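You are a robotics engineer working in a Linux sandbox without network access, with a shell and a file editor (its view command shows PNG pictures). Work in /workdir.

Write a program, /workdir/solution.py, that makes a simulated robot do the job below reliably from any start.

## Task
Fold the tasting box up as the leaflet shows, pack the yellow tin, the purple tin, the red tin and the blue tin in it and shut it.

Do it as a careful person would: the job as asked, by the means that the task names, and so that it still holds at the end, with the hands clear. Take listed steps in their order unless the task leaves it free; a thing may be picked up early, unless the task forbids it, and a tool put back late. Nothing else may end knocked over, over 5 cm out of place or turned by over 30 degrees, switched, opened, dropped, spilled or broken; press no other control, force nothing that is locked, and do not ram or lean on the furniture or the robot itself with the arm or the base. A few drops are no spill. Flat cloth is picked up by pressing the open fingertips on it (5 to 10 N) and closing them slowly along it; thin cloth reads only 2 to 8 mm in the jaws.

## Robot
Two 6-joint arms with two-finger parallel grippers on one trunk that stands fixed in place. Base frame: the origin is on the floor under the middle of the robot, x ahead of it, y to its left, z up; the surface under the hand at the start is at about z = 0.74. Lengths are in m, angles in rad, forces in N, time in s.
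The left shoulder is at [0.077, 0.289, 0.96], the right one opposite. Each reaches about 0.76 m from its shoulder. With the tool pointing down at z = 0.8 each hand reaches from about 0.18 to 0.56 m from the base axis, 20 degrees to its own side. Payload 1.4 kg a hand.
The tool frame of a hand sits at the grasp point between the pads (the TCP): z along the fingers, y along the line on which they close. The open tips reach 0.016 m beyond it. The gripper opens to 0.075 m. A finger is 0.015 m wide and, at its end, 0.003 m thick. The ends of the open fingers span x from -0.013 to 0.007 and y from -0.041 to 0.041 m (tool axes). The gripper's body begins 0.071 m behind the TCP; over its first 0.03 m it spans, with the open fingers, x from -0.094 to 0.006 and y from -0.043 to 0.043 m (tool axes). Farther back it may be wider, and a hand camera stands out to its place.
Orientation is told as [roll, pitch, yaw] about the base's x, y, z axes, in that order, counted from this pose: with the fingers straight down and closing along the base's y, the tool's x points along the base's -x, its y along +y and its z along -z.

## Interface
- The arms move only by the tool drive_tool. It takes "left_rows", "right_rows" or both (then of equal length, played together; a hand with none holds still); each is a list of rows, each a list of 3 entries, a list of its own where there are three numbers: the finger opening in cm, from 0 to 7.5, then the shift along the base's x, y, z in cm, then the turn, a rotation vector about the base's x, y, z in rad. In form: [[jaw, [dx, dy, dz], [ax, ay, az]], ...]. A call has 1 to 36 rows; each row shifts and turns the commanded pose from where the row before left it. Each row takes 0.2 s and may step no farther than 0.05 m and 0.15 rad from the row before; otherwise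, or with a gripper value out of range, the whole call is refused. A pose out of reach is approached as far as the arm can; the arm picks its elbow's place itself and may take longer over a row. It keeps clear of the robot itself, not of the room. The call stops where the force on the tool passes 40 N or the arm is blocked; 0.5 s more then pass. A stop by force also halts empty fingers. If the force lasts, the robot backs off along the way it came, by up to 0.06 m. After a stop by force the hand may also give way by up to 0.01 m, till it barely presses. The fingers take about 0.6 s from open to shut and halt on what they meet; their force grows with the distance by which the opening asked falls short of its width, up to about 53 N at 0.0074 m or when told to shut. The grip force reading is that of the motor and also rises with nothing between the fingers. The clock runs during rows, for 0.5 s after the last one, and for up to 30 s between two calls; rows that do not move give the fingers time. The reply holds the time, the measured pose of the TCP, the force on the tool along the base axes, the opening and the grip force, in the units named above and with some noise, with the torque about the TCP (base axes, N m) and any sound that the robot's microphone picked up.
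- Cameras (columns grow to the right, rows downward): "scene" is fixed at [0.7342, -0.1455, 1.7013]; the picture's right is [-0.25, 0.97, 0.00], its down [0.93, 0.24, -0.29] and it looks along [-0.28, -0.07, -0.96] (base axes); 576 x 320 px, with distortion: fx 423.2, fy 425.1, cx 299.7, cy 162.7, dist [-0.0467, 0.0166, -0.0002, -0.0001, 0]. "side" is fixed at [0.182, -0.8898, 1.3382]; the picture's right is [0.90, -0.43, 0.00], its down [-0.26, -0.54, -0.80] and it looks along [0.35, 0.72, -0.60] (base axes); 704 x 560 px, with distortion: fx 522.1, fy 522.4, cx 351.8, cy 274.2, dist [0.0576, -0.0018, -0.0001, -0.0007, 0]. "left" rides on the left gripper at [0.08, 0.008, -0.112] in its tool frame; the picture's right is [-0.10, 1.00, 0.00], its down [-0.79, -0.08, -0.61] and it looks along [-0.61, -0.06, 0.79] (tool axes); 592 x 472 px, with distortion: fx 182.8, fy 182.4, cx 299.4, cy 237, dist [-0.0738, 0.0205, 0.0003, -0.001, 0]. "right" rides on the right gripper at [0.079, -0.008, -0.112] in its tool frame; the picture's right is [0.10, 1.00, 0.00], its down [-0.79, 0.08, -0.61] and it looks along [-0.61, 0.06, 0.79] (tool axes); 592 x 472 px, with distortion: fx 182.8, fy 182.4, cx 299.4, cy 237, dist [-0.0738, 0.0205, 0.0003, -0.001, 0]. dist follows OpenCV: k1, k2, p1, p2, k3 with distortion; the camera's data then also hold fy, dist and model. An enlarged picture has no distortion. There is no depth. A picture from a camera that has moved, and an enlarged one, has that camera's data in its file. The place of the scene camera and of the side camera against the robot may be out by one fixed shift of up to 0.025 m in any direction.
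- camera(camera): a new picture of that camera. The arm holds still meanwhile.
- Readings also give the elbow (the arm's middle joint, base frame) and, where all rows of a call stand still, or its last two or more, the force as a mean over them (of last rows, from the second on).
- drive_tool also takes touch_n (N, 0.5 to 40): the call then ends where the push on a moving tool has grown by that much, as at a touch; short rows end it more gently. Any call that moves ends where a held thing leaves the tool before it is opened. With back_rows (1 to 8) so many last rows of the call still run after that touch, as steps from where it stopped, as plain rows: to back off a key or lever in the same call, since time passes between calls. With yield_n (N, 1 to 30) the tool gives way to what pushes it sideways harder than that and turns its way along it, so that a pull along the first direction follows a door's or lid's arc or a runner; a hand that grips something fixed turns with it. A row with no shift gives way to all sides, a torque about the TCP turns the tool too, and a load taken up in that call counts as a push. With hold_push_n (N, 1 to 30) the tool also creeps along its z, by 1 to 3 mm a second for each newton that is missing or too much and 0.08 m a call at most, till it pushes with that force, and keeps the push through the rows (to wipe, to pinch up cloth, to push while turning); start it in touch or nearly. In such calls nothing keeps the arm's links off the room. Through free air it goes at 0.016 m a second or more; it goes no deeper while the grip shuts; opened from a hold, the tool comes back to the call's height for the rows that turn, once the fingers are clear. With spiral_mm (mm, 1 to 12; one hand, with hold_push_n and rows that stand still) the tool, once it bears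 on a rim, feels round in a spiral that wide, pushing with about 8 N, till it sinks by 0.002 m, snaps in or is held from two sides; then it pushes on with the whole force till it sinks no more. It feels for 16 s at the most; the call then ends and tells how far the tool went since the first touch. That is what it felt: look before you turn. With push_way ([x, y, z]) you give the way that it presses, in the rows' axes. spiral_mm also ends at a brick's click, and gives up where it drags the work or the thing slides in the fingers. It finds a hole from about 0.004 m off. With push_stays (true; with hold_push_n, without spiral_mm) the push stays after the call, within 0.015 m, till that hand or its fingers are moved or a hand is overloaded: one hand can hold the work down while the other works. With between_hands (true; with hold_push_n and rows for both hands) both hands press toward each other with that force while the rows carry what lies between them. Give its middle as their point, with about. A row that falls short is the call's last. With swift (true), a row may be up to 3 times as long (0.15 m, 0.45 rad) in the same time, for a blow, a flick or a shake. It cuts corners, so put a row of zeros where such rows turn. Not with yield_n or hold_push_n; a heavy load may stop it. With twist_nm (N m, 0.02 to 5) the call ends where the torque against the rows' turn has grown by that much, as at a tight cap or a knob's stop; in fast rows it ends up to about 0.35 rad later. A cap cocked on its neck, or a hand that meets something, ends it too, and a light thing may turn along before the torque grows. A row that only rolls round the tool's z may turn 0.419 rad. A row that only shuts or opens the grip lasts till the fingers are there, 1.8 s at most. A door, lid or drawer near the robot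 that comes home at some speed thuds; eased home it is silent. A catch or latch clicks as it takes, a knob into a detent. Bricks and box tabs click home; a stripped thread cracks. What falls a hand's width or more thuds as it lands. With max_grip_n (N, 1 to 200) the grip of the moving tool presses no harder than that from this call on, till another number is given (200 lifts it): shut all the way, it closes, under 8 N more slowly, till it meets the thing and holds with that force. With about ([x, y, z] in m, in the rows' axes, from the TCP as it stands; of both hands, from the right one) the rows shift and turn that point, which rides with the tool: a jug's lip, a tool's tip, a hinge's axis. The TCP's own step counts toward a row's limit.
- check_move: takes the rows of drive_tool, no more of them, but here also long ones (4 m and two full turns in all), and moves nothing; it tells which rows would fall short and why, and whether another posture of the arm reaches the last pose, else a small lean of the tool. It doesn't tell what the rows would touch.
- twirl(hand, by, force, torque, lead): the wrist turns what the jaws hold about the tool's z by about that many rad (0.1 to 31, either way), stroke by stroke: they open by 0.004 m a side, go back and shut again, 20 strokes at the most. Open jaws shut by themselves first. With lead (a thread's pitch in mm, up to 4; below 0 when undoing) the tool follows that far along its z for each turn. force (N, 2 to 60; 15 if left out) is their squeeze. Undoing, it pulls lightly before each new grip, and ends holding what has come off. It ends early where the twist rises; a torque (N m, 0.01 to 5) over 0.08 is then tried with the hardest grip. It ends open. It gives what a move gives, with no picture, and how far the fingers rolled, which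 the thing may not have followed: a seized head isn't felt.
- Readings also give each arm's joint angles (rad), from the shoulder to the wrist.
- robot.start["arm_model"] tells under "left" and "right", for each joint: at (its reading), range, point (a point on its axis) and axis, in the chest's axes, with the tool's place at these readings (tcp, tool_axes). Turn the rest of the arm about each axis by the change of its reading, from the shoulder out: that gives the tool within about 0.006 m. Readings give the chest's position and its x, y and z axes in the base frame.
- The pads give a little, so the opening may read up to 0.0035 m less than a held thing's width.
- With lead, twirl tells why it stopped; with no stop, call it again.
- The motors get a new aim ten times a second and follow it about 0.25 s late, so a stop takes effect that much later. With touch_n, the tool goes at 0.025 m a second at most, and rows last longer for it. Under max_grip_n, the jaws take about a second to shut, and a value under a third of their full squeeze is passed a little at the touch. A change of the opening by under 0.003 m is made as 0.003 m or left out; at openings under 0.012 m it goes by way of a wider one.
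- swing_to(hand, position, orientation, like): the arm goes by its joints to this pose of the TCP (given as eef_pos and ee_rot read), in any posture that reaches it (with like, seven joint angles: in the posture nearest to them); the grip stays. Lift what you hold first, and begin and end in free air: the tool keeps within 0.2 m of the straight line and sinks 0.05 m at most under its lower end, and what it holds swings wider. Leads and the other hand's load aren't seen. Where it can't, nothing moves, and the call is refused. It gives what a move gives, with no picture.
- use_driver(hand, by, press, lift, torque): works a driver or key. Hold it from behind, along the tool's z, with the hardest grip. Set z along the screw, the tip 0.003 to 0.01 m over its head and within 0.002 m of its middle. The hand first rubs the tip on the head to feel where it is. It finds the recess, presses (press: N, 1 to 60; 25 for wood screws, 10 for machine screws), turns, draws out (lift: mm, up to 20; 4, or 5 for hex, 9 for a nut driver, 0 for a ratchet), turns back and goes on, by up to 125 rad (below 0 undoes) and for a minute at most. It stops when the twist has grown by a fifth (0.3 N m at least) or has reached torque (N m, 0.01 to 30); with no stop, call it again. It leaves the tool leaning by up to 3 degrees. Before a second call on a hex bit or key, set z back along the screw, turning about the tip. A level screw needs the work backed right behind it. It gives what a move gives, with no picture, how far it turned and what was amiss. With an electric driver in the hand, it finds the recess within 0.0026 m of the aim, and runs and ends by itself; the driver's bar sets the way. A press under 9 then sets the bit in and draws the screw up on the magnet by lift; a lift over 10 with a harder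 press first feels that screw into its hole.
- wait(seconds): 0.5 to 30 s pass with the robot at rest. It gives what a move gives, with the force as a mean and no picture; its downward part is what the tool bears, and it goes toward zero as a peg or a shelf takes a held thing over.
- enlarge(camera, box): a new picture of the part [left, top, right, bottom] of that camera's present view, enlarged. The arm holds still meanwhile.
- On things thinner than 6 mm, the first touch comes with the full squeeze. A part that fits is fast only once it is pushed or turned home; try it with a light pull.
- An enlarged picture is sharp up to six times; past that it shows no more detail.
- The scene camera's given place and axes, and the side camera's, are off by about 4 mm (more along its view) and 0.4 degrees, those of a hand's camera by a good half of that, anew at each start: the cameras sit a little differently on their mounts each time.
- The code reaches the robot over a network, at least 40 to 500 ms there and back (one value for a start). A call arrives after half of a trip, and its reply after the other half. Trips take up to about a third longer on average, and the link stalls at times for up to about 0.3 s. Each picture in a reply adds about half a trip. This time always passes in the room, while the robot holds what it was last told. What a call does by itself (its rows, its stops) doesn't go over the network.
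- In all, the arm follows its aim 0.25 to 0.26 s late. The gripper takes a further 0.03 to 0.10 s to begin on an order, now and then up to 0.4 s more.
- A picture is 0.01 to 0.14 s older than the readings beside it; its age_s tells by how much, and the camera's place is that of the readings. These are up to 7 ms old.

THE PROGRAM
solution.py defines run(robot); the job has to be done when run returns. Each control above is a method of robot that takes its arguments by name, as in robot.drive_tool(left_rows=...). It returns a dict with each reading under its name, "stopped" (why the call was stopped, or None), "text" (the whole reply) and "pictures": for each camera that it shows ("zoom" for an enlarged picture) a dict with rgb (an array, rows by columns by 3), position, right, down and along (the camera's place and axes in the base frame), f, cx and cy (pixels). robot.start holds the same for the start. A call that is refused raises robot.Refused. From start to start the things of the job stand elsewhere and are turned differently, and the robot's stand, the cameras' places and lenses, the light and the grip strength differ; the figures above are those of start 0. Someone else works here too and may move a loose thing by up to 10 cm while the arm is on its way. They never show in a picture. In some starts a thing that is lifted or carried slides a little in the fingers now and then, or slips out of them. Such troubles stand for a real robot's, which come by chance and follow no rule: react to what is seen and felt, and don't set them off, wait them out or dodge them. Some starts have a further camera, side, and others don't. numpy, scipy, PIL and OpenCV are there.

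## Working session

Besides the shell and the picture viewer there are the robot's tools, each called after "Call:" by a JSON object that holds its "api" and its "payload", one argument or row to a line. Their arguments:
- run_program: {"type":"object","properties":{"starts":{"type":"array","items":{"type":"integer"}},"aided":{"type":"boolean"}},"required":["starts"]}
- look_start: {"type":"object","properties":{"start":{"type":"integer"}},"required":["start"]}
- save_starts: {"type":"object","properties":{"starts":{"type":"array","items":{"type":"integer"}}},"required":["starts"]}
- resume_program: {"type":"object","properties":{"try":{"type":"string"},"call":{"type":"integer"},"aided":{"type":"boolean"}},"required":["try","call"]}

Start 0 reads:
t: 0.0
left_eef_pos: [0.3207, 0.0939, 0.9518]
left_ee_rot: [-0.01, -0.002, -0.002]
left_wrist_force: [-0.5, -0.5, -0.5]
left_ft_torque: [-0.01, -0.04, 0.02]
left_finger_gap: 0.075
left_grip_force: 0.1
left_joint angles: [0.592, 0.365, 0.0, 1.503, 1.267, 1.564, 0.59]
left_elbow: [0.1549, 0.236, 1.2071]
right_eef_pos: [0.3079, -0.1306, 0.9519]
right_ee_rot: [0.012, -0.009, 0.002]
right_wrist_force: [-0.3, 0.1, -0.1]
right_ft_torque: [-0.03, -0.02, -0.01]
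right_finger_gap: 0.075
right_grip_force: 0.1
right_joint angles: [0.522, 0.241, 0.0, 1.663, 1.222, 1.564, 0.52]
right_elbow: [0.1319, -0.2591, 1.216]
chest position: [0.0, -0.0001, 0.96]
chest axes: [[1.0, 0.0, 0.0], [0.0, 1.0, 0.0], [0.0, 0.0, 1.0]]
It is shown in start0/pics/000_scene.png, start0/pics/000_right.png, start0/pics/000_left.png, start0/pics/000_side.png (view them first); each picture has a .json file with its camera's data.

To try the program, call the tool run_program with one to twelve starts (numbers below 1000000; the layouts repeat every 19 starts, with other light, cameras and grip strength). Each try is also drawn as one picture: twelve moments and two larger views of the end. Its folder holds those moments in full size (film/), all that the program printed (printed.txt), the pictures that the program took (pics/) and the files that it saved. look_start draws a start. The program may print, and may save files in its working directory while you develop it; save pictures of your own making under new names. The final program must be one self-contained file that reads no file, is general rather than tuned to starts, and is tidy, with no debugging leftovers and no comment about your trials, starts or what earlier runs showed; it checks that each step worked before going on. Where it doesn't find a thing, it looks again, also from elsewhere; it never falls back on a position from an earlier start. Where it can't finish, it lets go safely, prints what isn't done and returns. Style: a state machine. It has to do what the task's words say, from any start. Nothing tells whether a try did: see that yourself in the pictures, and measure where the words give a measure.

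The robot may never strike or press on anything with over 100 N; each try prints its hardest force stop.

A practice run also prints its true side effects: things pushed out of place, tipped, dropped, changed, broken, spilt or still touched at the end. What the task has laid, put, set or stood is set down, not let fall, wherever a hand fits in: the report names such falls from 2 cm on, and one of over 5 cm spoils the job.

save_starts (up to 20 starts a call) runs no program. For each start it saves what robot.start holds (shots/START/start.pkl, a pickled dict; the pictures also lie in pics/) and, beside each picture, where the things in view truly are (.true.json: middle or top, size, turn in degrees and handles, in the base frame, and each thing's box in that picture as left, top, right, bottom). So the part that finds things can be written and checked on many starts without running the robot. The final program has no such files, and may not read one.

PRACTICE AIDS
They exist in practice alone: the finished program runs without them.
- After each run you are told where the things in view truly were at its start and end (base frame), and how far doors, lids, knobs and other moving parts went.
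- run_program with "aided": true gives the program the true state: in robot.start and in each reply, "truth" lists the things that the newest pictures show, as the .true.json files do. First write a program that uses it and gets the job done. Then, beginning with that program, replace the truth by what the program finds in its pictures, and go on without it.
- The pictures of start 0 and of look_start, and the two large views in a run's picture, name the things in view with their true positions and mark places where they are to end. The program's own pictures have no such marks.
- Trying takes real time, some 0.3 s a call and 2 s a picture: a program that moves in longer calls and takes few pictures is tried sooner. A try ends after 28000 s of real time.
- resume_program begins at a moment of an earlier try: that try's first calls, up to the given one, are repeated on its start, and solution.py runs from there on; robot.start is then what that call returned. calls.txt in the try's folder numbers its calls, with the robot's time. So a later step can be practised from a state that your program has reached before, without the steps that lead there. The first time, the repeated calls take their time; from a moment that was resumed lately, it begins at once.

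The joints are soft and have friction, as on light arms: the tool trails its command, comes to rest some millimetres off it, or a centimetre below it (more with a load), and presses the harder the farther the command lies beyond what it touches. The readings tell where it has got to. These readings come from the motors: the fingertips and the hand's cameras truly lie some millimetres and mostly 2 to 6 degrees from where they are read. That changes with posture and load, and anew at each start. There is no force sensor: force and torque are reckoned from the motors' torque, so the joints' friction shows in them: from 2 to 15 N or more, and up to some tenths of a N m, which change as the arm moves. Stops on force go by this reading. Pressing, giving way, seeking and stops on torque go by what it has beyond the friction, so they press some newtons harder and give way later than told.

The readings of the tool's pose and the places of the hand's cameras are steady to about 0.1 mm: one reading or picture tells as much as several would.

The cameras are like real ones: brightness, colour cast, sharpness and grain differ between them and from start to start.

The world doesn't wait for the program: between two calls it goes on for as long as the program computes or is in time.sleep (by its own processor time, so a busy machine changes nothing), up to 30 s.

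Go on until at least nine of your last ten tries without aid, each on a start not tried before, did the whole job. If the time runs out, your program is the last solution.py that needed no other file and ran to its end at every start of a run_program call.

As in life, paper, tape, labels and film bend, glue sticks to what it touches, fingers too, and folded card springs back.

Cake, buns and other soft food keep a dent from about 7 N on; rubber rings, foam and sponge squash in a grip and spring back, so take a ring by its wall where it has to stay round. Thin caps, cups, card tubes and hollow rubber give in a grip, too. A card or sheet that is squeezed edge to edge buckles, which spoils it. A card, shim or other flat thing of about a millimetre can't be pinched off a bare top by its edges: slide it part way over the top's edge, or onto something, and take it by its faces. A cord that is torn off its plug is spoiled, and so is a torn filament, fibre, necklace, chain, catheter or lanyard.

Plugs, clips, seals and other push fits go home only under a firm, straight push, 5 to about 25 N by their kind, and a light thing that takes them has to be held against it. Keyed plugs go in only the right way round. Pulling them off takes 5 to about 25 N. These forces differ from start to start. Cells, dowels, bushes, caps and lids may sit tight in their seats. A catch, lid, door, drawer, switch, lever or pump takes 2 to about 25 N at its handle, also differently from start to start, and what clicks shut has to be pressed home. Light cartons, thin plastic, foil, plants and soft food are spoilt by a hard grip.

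```bash
cd /workdir; ls -laR . | head -50; cat start0/pics/*.json; nproc; free -g; python3 -c "import cv2, scipy, numpy; print(cv2.__version__, scipy.__version__, numpy.__version__)"
```

```text
.:
total 16
drwxr-xr-x  4 agent agent 4096 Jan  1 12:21 .
drwxr-xr-x 22 root  root  4096 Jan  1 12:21 ..
drwxr-xr-x  2 agent agent 4096 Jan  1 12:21 pics
drwxr-xr-x  3 agent agent 4096 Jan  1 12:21 start0

./pics:
total 8
drwxr-xr-x 2 agent agent 4096 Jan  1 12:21 .
drwxr-xr-x 4 agent agent 4096 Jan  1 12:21 ..

./start0:
total 12
drwxr-xr-x 3 agent agent 4096 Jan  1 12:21 .
drwxr-xr-x 4 agent agent 4096 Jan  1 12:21 ..
drwxr-xr-x 2 agent agent 4096 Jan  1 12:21 pics

./start0/pics:
total 1580
drwxr-xr-x 2 agent agent   4096 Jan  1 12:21 .
drwxr-xr-x 3 agent agent   4096 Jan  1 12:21 ..
-rw-r--r-- 1 agent agent    276 Jan  1  1970 000_left.json
-rw-r--r-- 1 agent agent 428387 Jan  1  1970 000_left.png
-rw-r--r-- 1 agent agent    275 Jan  1  1970 000_right.json
-rw-r--r-- 1 agent agent 364015 Jan  1  1970 000_right.png
-rw-r--r-- 1 agent agent    278 Jan  1  1970 000_scene.json
-rw-r--r-- 1 agent agent 280490 Jan  1  1970 000_scene.png
-rw-r--r-- 1 agent agent    276 Jan  1  1970 000_side.json
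-rw-r--r-- 1 agent agent 512180 Jan  1  1970 000_side.png
{"position": [0.2412, 0.1036, 1.0635], "right": [0.0995, 0.995, -0.0081], "down": [0.7851, -0.0734, 0.615], "along": [0.6114, -0.0676, -0.7885], "f": 182.8, "cx": 299.4, "cy": 237.0, "fy": 182.4, "dist": [-0.0738, 0.0205, 0.0003, -0.001, 0], "model": "radial", "age_s": 0.024}{"position": [0.2274, -0.1402, 1.0631], "right": [-0.099, 0.995, 0.0132], "down": [0.7811, 0.0695, 0.6205], "along": [0.6164, 0.0717, -0.7841], "f": 182.8, "cx": 299.4, "cy": 237.0, "fy": 182.4, "dist": [-0.0738, 0.0205, 0.0003, -0.001, 0], "model": "radial", "age_s": 0.031}{"position": [0.7342, -0.1455, 1.7013], "right": [-0.2509, 0.968, 0.0], "down": [0.9271, 0.2403, -0.2876], "along": [-0.2784, -0.0721, -0.9578], "f": 423.2, "cx": 299.7, "cy": 162.7, "fy": 425.1, "dist": [-0.0467, 0.0166, -0.0002, -0.0001, 0], "model": "radial", "age_s": 0.055}{"position": [0.182, -0.8898, 1.3382], "right": [0.9004, -0.435, 0.0], "down": [-0.2604, -0.5391, -0.801], "along": [0.3484, 0.7212, -0.5987], "f": 522.1, "cx": 351.8, "cy": 274.2, "fy": 522.4, "dist": [0.0576, -0.0018, -0.0001, -0.0007, 0], "model": "radial", "age_s": 0.085}2
               total        used        free      shared  buff/cache   available
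Mem:               3           0           3           0           0           3
Swap:              0           0           0
4.12.0 1.16.1 2.3.5
```

View /workdir/start0/pics/000_scene.png

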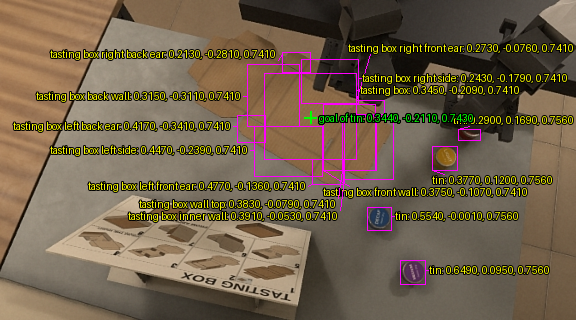

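View /workdir/start0/pics/000_side.png

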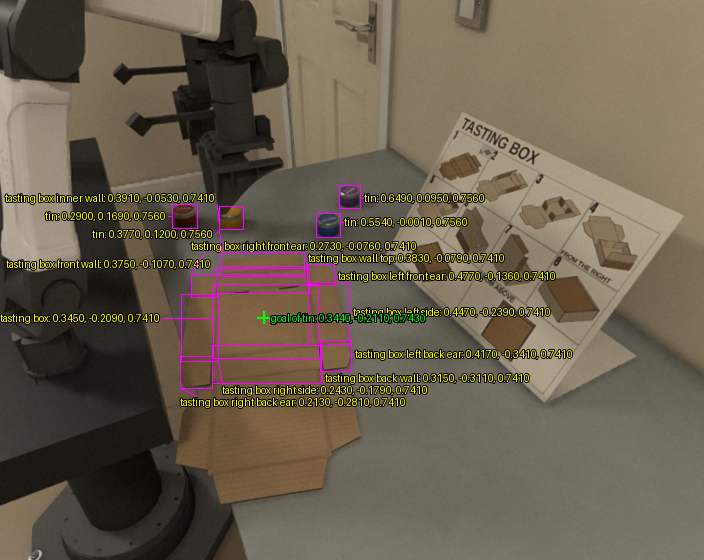

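View /workdir/start0/pics/000_left.png

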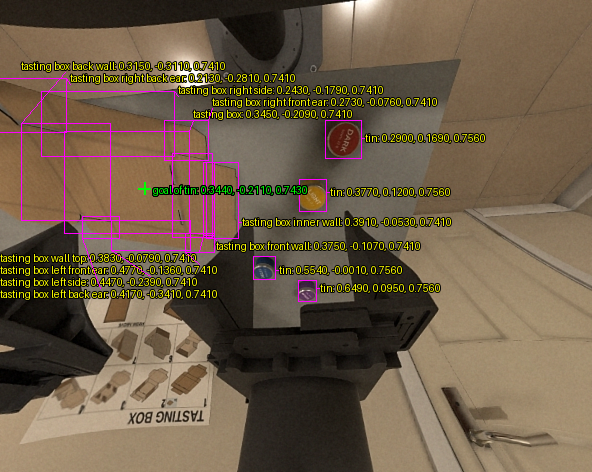

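View /workdir/start0/pics/000_right.png

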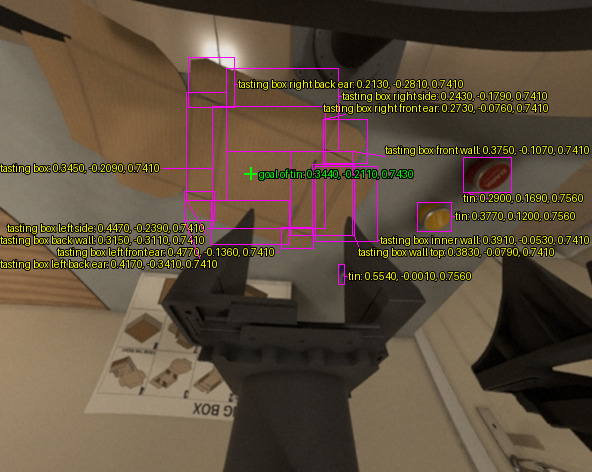

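Call:
{"api": "save_starts", "payload": {
  "starts": [0,1,2,3,4,5,6,7,8,9,10,11,12,13,14,15,16,17,18]
}}

```text
shots/0: start.pkl, pics/000_scene.true.json, pics/000_right.true.json, pics/000_left.true.json, pics/000_side.true.json
shots/1: start.pkl, pics/000_scene.true.json, pics/000_right.true.json, pics/000_left.true.json, pics/000_side.true.json
shots/2: start.pkl, pics/000_scene.true.json, pics/000_right.true.json, pics/000_left.true.json, pics/000_side.true.json
shots/3: start.pkl, pics/000_scene.true.json, pics/000_right.true.json, pics/000_left.true.json, pics/000_side.true.json
shots/4: start.pkl, pics/000_scene.true.json, pics/000_right.true.json, pics/000_left.true.json, pics/000_side.true.json
shots/5: start.pkl, pics/000_scene.true.json, pics/000_right.true.json, pics/000_left.true.json, pics/000_side.true.json
shots/6: start.pkl, pics/000_scene.true.json, pics/000_right.true.json, pics/000_left.true.json, pics/000_side.true.json
shots/7: start.pkl, pics/000_scene.true.json, pics/000_right.true.json, pics/000_left.true.json, pics/000_side.true.json
shots/8: start.pkl, pics/000_scene.true.json, pics/000_right.true.json, pics/000_left.true.json, pics/000_side.true.json
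shots/9: start.pkl, pics/000_scene.true.json, pics/000_right.true.json, pics/000_left.true.json, pics/000_side.true.json
shots/10: start.pkl, pics/000_scene.true.json, pics/000_right.true.json, pics/000_left.true.json, pics/000_side.true.json
shots/11: start.pkl, pics/000_scene.true.json, pics/000_right.true.json, pics/000_left.true.json, pics/000_side.true.json
shots/12: start.pkl, pics/000_scene.true.json, pics/000_right.true.json, pics/000_left.true.json, pics/000_side.true.json
shots/13: start.pkl, pics/000_scene.true.json, pics/000_right.true.json, pics/000_left.true.json, pics/000_side.true.json
shots/14: start.pkl, pics/000_scene.true.json, pics/000_right.true.json, pics/000_left.true.json, pics/000_side.true.json
shots/15: start.pkl, pics/000_scene.true.json, pics/000_right.true.json, pics/000_left.true.json, pics/000_side.true.json
shots/16: start.pkl, pics/000_scene.true.json, pics/000_right.true.json, pics/000_left.true.json, pics/000_side.true.json
shots/17: start.pkl, pics/000_scene.true.json, pics/000_right.true.json, pics/000_left.true.json, pics/000_side.true.json
shots/18: start.pkl, pics/000_scene.true.json, pics/000_right.true.json, pics/000_left.true.json, pics/000_side.true.json
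```

```bash
cd /workdir; cat > solution.py <<'EOF'
import numpy as np, cv2, pickle
def run(robot):
    s = robot.start
    print(s.keys())
    print(s['text'])
    print(s.get('truth'))
    print(s['arm_model'])
    for i,(cam,box) in enumerate([('side',[400,100,700,410]),('side',[420,110,560,230]),('side',[520,150,680,290]),('side',[400,190,540,330]),('side',[480,240,640,380]),('side',[160,230,400,520]),('scene',[60,190,320,320]),('scene',[170,20,410,220])]):
        r = robot.enlarge(camera=cam, box=box)
        print(r['text'])
        p = r['pictures']['zoom']
        print({k:v for k,v in p.items() if k!='rgb'}, p['rgb'].shape)
EOF
```

```text
(no output)
```

Call:
{"api": "run_program", "payload": {
  "starts": [0],
  "aided": true
}}

```text
start 0: the program ran to its end; ended at 5 s after 8 calls; force stops 0; side effects: none; picture: runs/002_start0/film.png
truly, at the start (base frame, m): tasting box middle [0.345, -0.209, 0.741], turned 164.0 degrees; tin middle [0.377, 0.12, 0.756], turned 32.0 degrees; tasting box inside top [0.344, -0.211, 0.743], turned 164.0 degrees; tin middle [0.649, 0.095, 0.756], turned -152.0 degrees; tin middle [0.29, 0.169, 0.756], turned -21.0 degrees; tin middle [0.554, -0.001, 0.756], turned -179.0 degrees; tasting box front wall middle [0.375, -0.107, 0.741], turned to -0.0 degrees (shut 90.0, open 0.0); tasting box right front ear middle [0.273, -0.076, 0.741], turned to -0.0 degrees (shut 90.0, open 0.0); tasting box right side middle [0.243, -0.179, 0.741], turned to -0.0 degrees (shut 90.0, open 0.0); tasting box wall top middle [0.383, -0.079, 0.741], turned to -0.0 degrees (shut 90.0, open 0.0); tasting box inner wall middle [0.391, -0.053, 0.741], turned to -0.0 degrees (shut 90.0, open 0.0); tasting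 box left front ear middle [0.477, -0.136, 0.741], turned to -0.0 degrees (shut 90.0, open 0.0); tasting box left side middle [0.447, -0.239, 0.741], turned to -0.0 degrees (shut 90.0, open 0.0); tasting box right back ear middle [0.213, -0.281, 0.741], turned to 0.0 degrees (shut 90.0, open 0.0); tasting box back wall middle [0.315, -0.311, 0.741], turned to -0.0 degrees (shut 90.0, open 0.0); tasting box left back ear middle [0.417, -0.341, 0.741], turned to 0.0 degrees (shut 90.0, open 0.0)
truly, at the end (base frame, m): tasting box middle [0.345, -0.209, 0.741], turned 164.0 degrees; tin middle [0.377, 0.12, 0.756], turned 32.0 degrees; tasting box inside top [0.344, -0.211, 0.743], turned 164.0 degrees; tin middle [0.649, 0.095, 0.756], turned -152.0 degrees; tin middle [0.29, 0.169, 0.756], turned -21.0 degrees; tin middle [0.554, -0.001, 0.756], turned -179.0 degrees; tasting box front wall middle [0.375, -0.107, 0.741], turned to -0.0 degrees (shut 90.0, open 0.0); tasting box right front ear middle [0.273, -0.076, 0.741], turned to -0.0 degrees (shut 90.0, open 0.0); tasting box right side middle [0.243, -0.179, 0.741], turned to -0.0 degrees (shut 90.0, open 0.0); tasting box wall top middle [0.383, -0.079, 0.741], turned to -0.0 degrees (shut 90.0, open 0.0); tasting box inner wall middle [0.391, -0.053, 0.741], turned to -0.0 degrees (shut 90.0, open 0.0); tasting box left front ear middle [0.477, -0.136, 0.741], turned to -0.0 degrees (shut 90.0, open 0.0); tasting box left side middle [0.447, -0.239, 0.741], turned to -0.0 degrees (shut 90.0, open 0.0); tasting box right back ear middle [0.213, -0.281, 0.741], turned to 0.0 degrees (shut 90.0, open 0.0); tasting box back wall middle [0.315, -0.311, 0.741], turned to -0.0 degrees (shut 90.0, open 0.0); tasting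 box left back ear middle [0.417, -0.341, 0.741], turned to 0.0 degrees (shut 90.0, open 0.0)
truly, parts that move: tasting box front wall turns from 90 (shut) to 0 (open) degrees: -0 at the start, -0 to -0 on the way, -0 at the end; tasting box right front ear turns from 90 (shut) to 0 (open) degrees: -0 at the start, -0 to -0 on the way, -0 at the end; tasting box right side turns from 90 (shut) to 0 (open) degrees: -0 at the start, -0 to -0 on the way, -0 at the end; tasting box wall top turns from 90 (shut) to 0 (open) degrees: -0 at the start, -0 to -0 on the way, -0 at the end; tasting box inner wall turns from 90 (shut) to 0 (open) degrees: -0 at the start, -0 to -0 on the way, -0 at the end; tasting box left front ear turns from 90 (shut) to 0 (open) degrees: -0 at the start, -0 to -0 on the way, -0 at the end; tasting box left side turns from 90 (shut) to 0 (open) degrees: -0 at the start, -0 to -0 on the way, -0 at the end; tasting box right back ear turns from 90 (shut) to 0 (open) degrees: 0 at the start, 0 to 0 on the way, 0 at the end
3079, -0.1306, -0.008], 'tool_axes': [[-1.0, -0.0018, -0.0087], [-0.002, 0.9999, 0.013], [0.0086, 0.013, -0.9999]]}}
1.83 times; it has an f, cx and cy of its own
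{'position': array([ 0.182 , -0.8898,  1.3382]), 'right': array([ 0.9004, -0.435 ,  0.    ]), 'down': array([-0.2604, -0.5391, -0.801 ]), 'along': array([ 0.3484,  0.7212, -0.5987]), 'f': 954.4, 'cx': 59.4, 'cy': 316.0, 'age_s': 0.057} (563, 704, 3)
4.72 times; it has an f, cx and cy of its own
{'position': array([ 0.182 , -0.8898,  1.3382]), 'right': array([ 0.9004, -0.435 ,  0.    ]), 'down': array([-0.2604, -0.5391, -0.801 ]), 'along': array([ 0.3484,  0.7212, -0.5987]), 'f': 2464.5, 'cx': -295.3, 'cy': 769.6, 'age_s': 0.054} (563, 704, 3)
4.06 times; it has an f, cx and cy of its own
{'position': array([ 0.182 , -0.8898,  1.3382]), 'right': array([ 0.9004, -0.435 ,  0.    ]), 'down': array([-0.2604, -0.5391, -0.801 ]), 'along': array([ 0.3484,  0.7212, -0.5987]), 'f': 2118.7, 'cx': -639.2, 'cy': 499.3, 'age_s': 0.098} (563, 704, 3)
4.03 times; it has an f, cx and cy of its own
{'position': array([ 0.182 , -0.8898,  1.3382]), 'right': array([ 0.9004, -0.435 ,  0.    ]), 'down': array([-0.2604, -0.5391, -0.801 ]), 'along': array([ 0.3484,  0.7212, -0.5987]), 'f': 2105.4, 'cx': -122.1, 'cy': 338.5, 'age_s': 0.095} (563, 704, 3)
4.04 times; it has an f, cx and cy of its own
{'position': array([ 0.182 , -0.8898,  1.3382]), 'right': array([ 0.9004, -0.435 ,  0.    ]), 'down': array([-0.2604, -0.5391, -0.801 ]), 'along': array([ 0.3484,  0.7212, -0.5987]), 'f': 2111.4, 'cx': -479.6, 'cy': 137.7, 'age_s': 0.072} (563, 704, 3)
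1.96 times; it has an f, cx and cy of its own
{'position': array([ 0.182 , -0.8898,  1.3382]), 'right': array([ 0.9004, -0.435 ,  0.    ]), 'down': array([-0.2604, -0.5391, -0.801 ]), 'along': array([ 0.3484,  0.7212, -0.5987]), 'f': 1025.4, 'cx': 491.3, 'cy': 86.6, 'age_s': 0.059} (563, 704, 3)
2.18 times; it has an f, cx and cy of its own
{'position': array([ 0.7342, -0.1455,  1.7013]), 'right': array([-0.2509,  0.968 ,  0.    ]), 'down': array([ 0.9271,  0.2403, -0.2876]), 'along': array([-0.2784, -0.0721, -0.9578]), 'f': 921.3, 'cx': 531.4, 'cy': -43.4, 'age_s': 0.074} (320, 576, 3)
1.60 times; it has an f, cx and cy of its own
{'position': array([ 0.7342, -0.1455,  1.7013]), 'right': array([-0.2509,  0.968 ,  0.    ]), 'down': array([ 0.9271,  0.2403, -0.2876]), 'along': array([-0.2784, -0.0721, -0.9578]), 'f': 675.1, 'cx': 303.6, 'cy': 228.5, 'age_s': 0.051} (320, 576, 3)
```

```bash
cd /workdir; ls -R runs | head -50; cat runs/002_start0/printed.txt | head -60; cat shots/0/pics/000_scene.true.json; ls shots/*/pics | head -30
```

```text
runs:
002_start0

runs/002_start0:
calls.txt
film
film.png
pics
printed.txt
solution.py

runs/002_start0/film:
00_0s.png
01_0s.png
02_0s.png
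03_0s.png
04_0s.png
05_0s.png
06_5s.png
07_5s.png
08_5s.png
09_5s.png
10_5s.png
11_5s.png

runs/002_start0/pics:
000_left.json
000_left.png
000_right.json
000_right.png
000_scene.json
000_scene.png
000_side.json
000_side.png
001_zoom.json
001_zoom.png
002_zoom.json
002_zoom.png
003_zoom.json
003_zoom.png
004_zoom.json
004_zoom.png
005_zoom.json
005_zoom.png
006_zoom.json
006_zoom.png
007_zoom.json
007_zoom.png
008_zoom.json
008_zoom.png
dict_keys(['stopped', 'text', 't', 'left_eef_pos', 'left_ee_rot', 'left_wrist_force', 'left_ft_torque', 'left_finger_gap', 'left_grip_force', 'left_joint angles', 'left_elbow', 'right_eef_pos', 'right_ee_rot', 'right_wrist_force', 'right_ft_torque', 'right_finger_gap', 'right_grip_force', 'right_joint angles', 'right_elbow', 'chest position', 'chest axes', 'truth', 'pictures', 'arm_model'])
t: 0.0
left_eef_pos: [0.3207, 0.0939, 0.9518]
left_ee_rot: [-0.01, -0.002, -0.002]
left_wrist_force: [-0.5, -0.5, -0.5]
left_ft_torque: [-0.01, -0.04, 0.02]
left_finger_gap: 0.075
left_grip_force: 0.1
left_joint angles: [0.592, 0.365, 0.0, 1.503, 1.267, 1.564, 0.59]
left_elbow: [0.1549, 0.236, 1.2071]
right_eef_pos: [0.3079, -0.1306, 0.9519]
right_ee_rot: [0.012, -0.009, 0.002]
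right_wrist_force: [-0.3, 0.1, -0.1]
right_ft_torque: [-0.03, -0.02, -0.01]
right_finger_gap: 0.075
right_grip_force: 0.1
right_joint angles: [0.522, 0.241, 0.0, 1.663, 1.222, 1.564, 0.52]
right_elbow: [0.1319, -0.2591, 1.216]
chest position: [0.0, -0.0001, 0.96]
chest axes: [[1.0, 0.0, 0.0], [0.0, 1.0, 0.0], [0.0, 0.0, 1.0]]
[{'name': 'tasting box', 'centre': [0.345, -0.209, 0.741], 'size': [0.163, 0.163, 0.003], 'yaw': 164.0, 'tilt': 0, 'foot_top_z': [0.74, 0.743]}, {'name': 'tin', 'centre': [0.377, 0.12, 0.756], 'size': [0.048, 0.048, 0.033], 'yaw': 32.0, 'tilt': 0, 'foot_top_z': [0.74, 0.773]}, {'name': 'tasting box inside', 'top': [0.344, -0.211, 0.743], 'size': [0.136, 0.126], 'yaw': 164.0}, {'name': 'tin', 'centre': [0.649, 0.095, 0.756], 'size': [0.048, 0.048, 0.033], 'yaw': -152.0, 'tilt': 0, 'foot_top_z': [0.74, 0.773]}, {'name': 'tin', 'centre': [0.29, 0.169, 0.756], 'size': [0.048, 0.048, 0.033], 'yaw': -21.0, 'tilt': 0, 'foot_top_z': [0.74, 0.773]}, {'name': 'tin', 'centre': [0.554, -0.001, 0.756], 'size': [0.048, 0.048, 0.033], 'yaw': -179.0, 'tilt': 0, 'foot_top_z': [0.74, 0.773]}, {'name': 'tasting box front wall', 'centre': [0.375, -0.107, 0.741], 'moves': 'turns', 'axis': [0.96, -0.28, 0.0], 'pivot': [0.368, -0.131, 0.741], 'now': -0.0, 'shut_open': [90.0, 0.0]}, {'name': 'tasting box right front ear', 'centre': [0.273, -0.076, 0.741], 'handles': [[0.284, -0.055, 0.741]], 'moves': 'turns', 'axis': [0.96, -0.28, 0.0], 'pivot': [0.264, -0.104, 0.741], 'now': -0.0, 'shut_open': [90.0, 0.0]}, {'name': 'tasting box right side', 'centre': [0.243, -0.179, 0.741], 'moves': 'turns', 'axis': [0.28, 0.96, 0.0], 'pivot': [0.267, -0.186, 0.741], 'now': -0.0, 'shut_open': [90.0, 0.0]}, {'name': 'tasting box wall top', 'centre': [0.383, -0.079, 0.741], 'moves': 'turns',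 'axis': [0.96, -0.28, 0.0], 'pivot': [0.382, -0.083, 0.741], 'now': -0.0, 'shut_open': [90.0, 0.0]}, {'name': 'tasting box inner wall', 'centre': [0.391, -0.053, 0.741], 'handles': [[0.396, -0.037, 0.741]], 'moves': 'turns', 'axis': [0.96, -0.28, 0.0], 'pivot': [0.384, -0.076, 0.741], 'now': -0.0, 'shut_open': [90.0, 0.0]}, {'name': 'tasting box left front ear', 'centre': [0.477, -0.136, 0.741], 'handles': [[0.474, -0.112, 0.741]], 'moves': 'turns', 'axis': [0.96, -0.28, 0.0], 'pivot': [0.47, -0.164, 0.741], 'now': -0.0, 'shut_open': [90.0, 0.0]}, {'name': 'tasting box left side', 'centre': [0.447, -0.239, 0.741], 'moves': 'turns', 'axis': [-0.28, -0.96, 0.0], 'pivot': [0.423, -0.232, 0.741], 'now': -0.0, 'shut_open': [90.0, 0.0]}, {'name': 'tasting box right back ear', 'centre': [0.213, -0.281, 0.741], 'handles': [[0.211, -0.302, 0.741]], 'moves': 'turns', 'axis': [-0.96, 0.28, 0.0], 'pivot': [0.22, -0.254, 0.741], 'now': 0.0, 'shut_open': [90.0, 0.0]}, {'name': 'tasting box back wall', 'centre': [0.315, -0.311, 0.741], 'moves': 'turns', 'axis': [-0.96, 0.28, 0.0], 'pivot': [0.322, -0.287, 0.741], 'now': -0.0, 'shut_open': [90.0, 0.0]}, {'name': 'tasting box left back ear', 'centre': [0.417, -0.341, 0.741], 'handles': [[0.401, -0.359, 0.741]], 'moves': 'turns', 'axis': [-0.96, 0.28, 0.0], 'pivot': [0.425, -0.314, 0.741], 'now': 0.0, 'shut_open': [90.0, 0.0]}]
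{'left': {'at': [0.59167, 0.36512, 0.0, 1.5029, 1.26641, 1.56399, 0.59027], 'range': [[-2.58309, 3.01942], [-1.53589, 2.05949], [0.0, 0.0], [0.03491, 3.05433], [-1.53589, 1.53589], [0.03491, 3.10669], [-2.05949, 2.05949]], 'point': [[0.06, 0.3, -0.0409], [0.0766, 0.2888, 0.0], [0.0766, 0.2888, 0.0], [0.1548, 0.2362, 0.2466], [0.3638, 0.0958, 0.2322], [0.3971, 0.0734, 0.1585], [0.3644, 0.0951, 0.1229]], 'axis': [[0.0, 0.0, -1.0], [0.5578, 0.83, 0.0], [0.0, 0.0, 0.0], [0.5578, 0.83, 0.0], [0.5578, 0.83, 0.0], [0.8299, -0.5578, 0.0072], [-0.0022, 0.0096, 1.0]], 'slides': [False, False, False, False, False, False, False], 'tcp': [0.3207, 0.0939, -0.0082], 'tool_axes': [[-1.0, 0.0015, -0.0022], [0.0015, 1.0, -0.0096], [0.0022, -0.0096, -1.0]]}, 'right': {'at': [0.52273, 0.2412, 0.0, 1.664, 1.22243, 1.56382, 0.52081], 'range': [[-2.58309, 3.01942], [-1.53589, 2.05949], [0.0, 0.0], [0.03491, 3.05433], [-1.53589, 1.53589], [0.03491, 3.10669], [-2.05949, 2.05949]], 'point': [[0.06, -0.3, -0.0409], [0.0773, -0.29, 0.0], [0.0773, -0.29, 0.0], [0.132, -0.2585, 0.2564], [0.3496, -0.1332, 0.2326], [0.3847, -0.1129, 0.1592], [0.3508, -0.1322, 0.1233]], 'axis': [[0.0, 0.0, 1.0], [-0.4992, 0.8665, 0.0], [0.0, 0.0, 0.0], [-0.4992, 0.8665, 0.0], [-0.4992, 0.8665, 0.0], [-0.8664, -0.4991, -0.014], [0.0086, 0.013, -0.9999]], 'slides': [False, False, False, False, False, False, False], 'tcp': [0.3079, -0.1306, -0.008], 'tool_axes': [[-1.0, -0.0018, -0.0087], [-0.002, 0.9999, 0.013], [0.0086, 0.013, -0.9999]]}}
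1.83 times; it has an f, cx and cy of its own
{'position': array([ 0.182 , -0.8898,  1.3382]), 'right': array([ 0.9004, -0.435 ,  0.    ]), 'down': array([-0.2604, -0.5391, -0.801 ]), 'along': array([ 0.3484,  0.7212, -0.5987]), 'f': 954.4, 'cx': 59.4, 'cy': 316.0, 'age_s': 0.057} (563, 704, 3)
4.72 times; it has an f, cx and cy of its own
{'position': array([ 0.182 , -0.8898,  1.3382]), 'right': array([ 0.9004, -0.435 ,  0.    ]), 'down': array([-0.2604, -0.5391, -0.801 ]), 'along': array([ 0.3484,  0.7212, -0.5987]), 'f': 2464.5, 'cx': -295.3, 'cy': 769.6, 'age_s': 0.054} (563, 704, 3)
4.06 times; it has an f, cx and cy of its own
{'position': array([ 0.182 , -0.8898,  1.3382]), 'right': array([ 0.9004, -0.435 ,  0.    ]), 'down': array([-0.2604, -0.5391, -0.801 ]), 'along': array([ 0.3484,  0.7212, -0.5987]), 'f': 2118.7, 'cx': -639.2, 'cy': 499.3, 'age_s': 0.098} (563, 704, 3)
4.03 times; it has an f, cx and cy of its own
{'position': array([ 0.182 , -0.8898,  1.3382]), 'right': array([ 0.9004, -0.435 ,  0.    ]), 'down': array([-0.2604, -0.5391, -0.801 ]), 'along': array([ 0.3484,  0.7212, -0.5987]), 'f': 2105.4, 'cx': -122.1, 'cy': 338.5, 'age_s': 0.095} (563, 704, 3)
4.04 times; it has an f, cx and cy of its own
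{'position': array([ 0.182 , -0.8898,  1.3382]), 'right': array([ 0.9004, -0.435 ,  0.    ]), 'down': array([-0.2604, -0.5391, -0.801 ]), 'along': array([ 0.3484,  0.7212, -0.5987]), 'f': 2111.4, 'cx': -479.6, 'cy': 137.7, 'age_s': 0.072} (563, 704, 3)
1.96 times; it has an f, cx and cy of its own
{'position': array([ 0.182 , -0.8898,  1.3382]), 'right': array([ 0.9004, -0.435 ,  0.    ]), 'down': array([-0.2604, -0.5391, -0.801 ]), 'along': array([ 0.3484,  0.7212, -0.5987]), 'f': 1025.4, 'cx': 491.3, 'cy': 86.6, 'age_s': 0.059} (563, 704, 3)
2.18 times; it has an f, cx and cy of its own
{'position': array([ 0.7342, -0.1455,  1.7013]), 'right': array([-0.2509,  0.968 ,  0.    ]), 'down': array([ 0.9271,  0.2403, -0.2876]), 'along': array([-0.2784, -0.0721, -0.9578]), 'f': 921.3, 'cx': 531.4, 'cy': -43.4, 'age_s': 0.074} (320, 576, 3)
1.60 times; it has an f, cx and cy of its own
{'position': array([ 0.7342, -0.1455,  1.7013]), 'right': array([-0.2509,  0.968 ,  0.    ]), 'down': array([ 0.9271,  0.2403, -0.2876]), 'along': array([-0.2784, -0.0721, -0.9578]), 'f': 675.1, 'cx': 303.6, 'cy': 228.5, 'age_s': 0.051} (320, 576, 3)
{"time_s": 0.0, "things": [{"name": "tasting box", "centre": [0.345, -0.209, 0.741], "size": [0.163, 0.163, 0.003], "yaw": 164.0, "tilt": 0, "foot_top_z": [0.74, 0.743], "box": [264, 73, 356, 159]}, {"name": "tin", "centre": [0.377, 0.12, 0.756], "size": [0.048, 0.048, 0.033], "yaw": 32.0, "tilt": 0, "foot_top_z": [0.74, 0.773], "box": [432, 146, 457, 170]}, {"name": "tasting box inside", "top": [0.344, -0.211, 0.743], "size": [0.136, 0.126], "yaw": 164.0}, {"name": "tin", "centre": [0.649, 0.095, 0.756], "size": [0.048, 0.048, 0.033], "yaw": -152.0, "tilt": 0, "foot_top_z": [0.74, 0.773], "box": [400, 260, 425, 284]}, {"name": "tin", "centre": [0.29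, 0.169, 0.756], "size": [0.048, 0.048, 0.033], "yaw": -21.0, "tilt": 0, "foot_top_z": [0.74, 0.773], "box": [458, 129, 480, 140]}, {"name": "tin", "centre": [0.554, -0.001, 0.756], "size": [0.048, 0.048, 0.033], "yaw": -179.0, "tilt": 0, "foot_top_z": [0.74, 0.773], "box": [367, 207, 391, 230]}, {"name": "tasting box front wall", "centre": [0.375, -0.107, 0.741], "moves": "turns", "axis": [0.96, -0.28, 0.0], "pivot": [0.368, -0.131, 0.741], "now": -0.0, "shut_open": [90.0, 0.0], "box": [323, 104, 375, 170]}, {"name": "tasting box right front ear", "centre": [0.273, -0.076, 0.741], "handles": [[0.284, -0.055, 0.741]], "moves": "turns", "axis": [0.96, -0.28, 0.0], "pivot": [0.264, -0.104, 0.741], "now": -0.0, "shut_open": [90.0, 0.0], "box": [356, 100, 384, 114]}, {"name": "tasting box right side", "centre": [0.243, -0.179, 0.741], "moves": "turns", "axis": [0.28, 0.96, 0.0], "pivot": [0.267, -0.186, 0.741], "now": -0.0, "shut_open": [90.0, 0.0], "box": [301, 59, 358, 103]}, {"name": "tasting box wall top", "centre": [0.383, -0.079, 0.741], "moves": "turns", "axis": [0.96, -0.28, 0.0], "pivot": [0.382, -0.083, 0.741], "now": -0.0, "shut_open": [90.0, 0.0], "box": [342, 115, 376, 170]}, {"name": "tasting box inner wall", "centre": [0.391, -0.053, 0.741], "handles": [[0.396, -0.037, 0.741]], "moves": "turns", "axis": [0.96, -0.28, 0.0], "pivot": [0.384, -0.076, 0.741], "now": -0.0, "shut_open": [90.0, 0.0], "box": [344, 116, 393, 179]}, {"name": "tasting box left front ear", "centre": [0.477, -0.136, 0.741], "handles": [[0.474, -0.112, 0.741]], "moves": "turns", "axis": [0.96, -0.28, 0.0], "pivot": [0.47, -0.164, 0.741], "now": -0.0, "shut_open": [90.0, 0.0], "box": [312, 159, 343, 184]}, {"name": "tasting box left side", "centre": [0.447, -0.239, 0.741], "moves": "turns",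 "axis": [-0.28, -0.96, 0.0], "pivot": [0.423, -0.232, 0.741], "now": -0.0, "shut_open": [90.0, 0.0], "box": [254, 126, 322, 176]}, {"name": "tasting box right back ear", "centre": [0.213, -0.281, 0.741], "handles": [[0.211, -0.302, 0.741]], "moves": "turns", "axis": [-0.96, 0.28, 0.0], "pivot": [0.22, -0.254, 0.741], "now": 0.0, "shut_open": [90.0, 0.0], "box": [282, 52, 310, 72]}, {"name": "tasting box back wall", "centre": [0.315, -0.311, 0.741], "moves": "turns", "axis": [-0.96, 0.28, 0.0], "pivot": [0.322, -0.287, 0.741], "now": -0.0, "shut_open": [90.0, 0.0], "box": [247, 64, 299, 126]}, {"name": "tasting box left back ear", "centre": [0.417, -0.341, 0.741], "handles": [[0.401, -0.359, 0.741]], "moves": "turns", "axis": [-0.96, 0.28, 0.0], "pivot": [0.425, -0.314, 0.741], "now": 0.0, "shut_open": [90.0, 0.0], "box": [237, 115, 265, 142]}]}shots/0/pics:
000_left.json
000_left.png
000_left.true.json
000_right.json
000_right.png
000_right.true.json
000_scene.json
000_scene.png
000_scene.true.json
000_side.json
000_side.png
000_side.true.json

shots/1/pics:
000_left.json
000_left.png
000_left.true.json
000_right.json
000_right.png
000_right.true.json
000_scene.json
000_scene.png
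000_scene.true.json
000_side.json
000_side.png
000_side.true.json

shots/10/pics:
000_left.json
```

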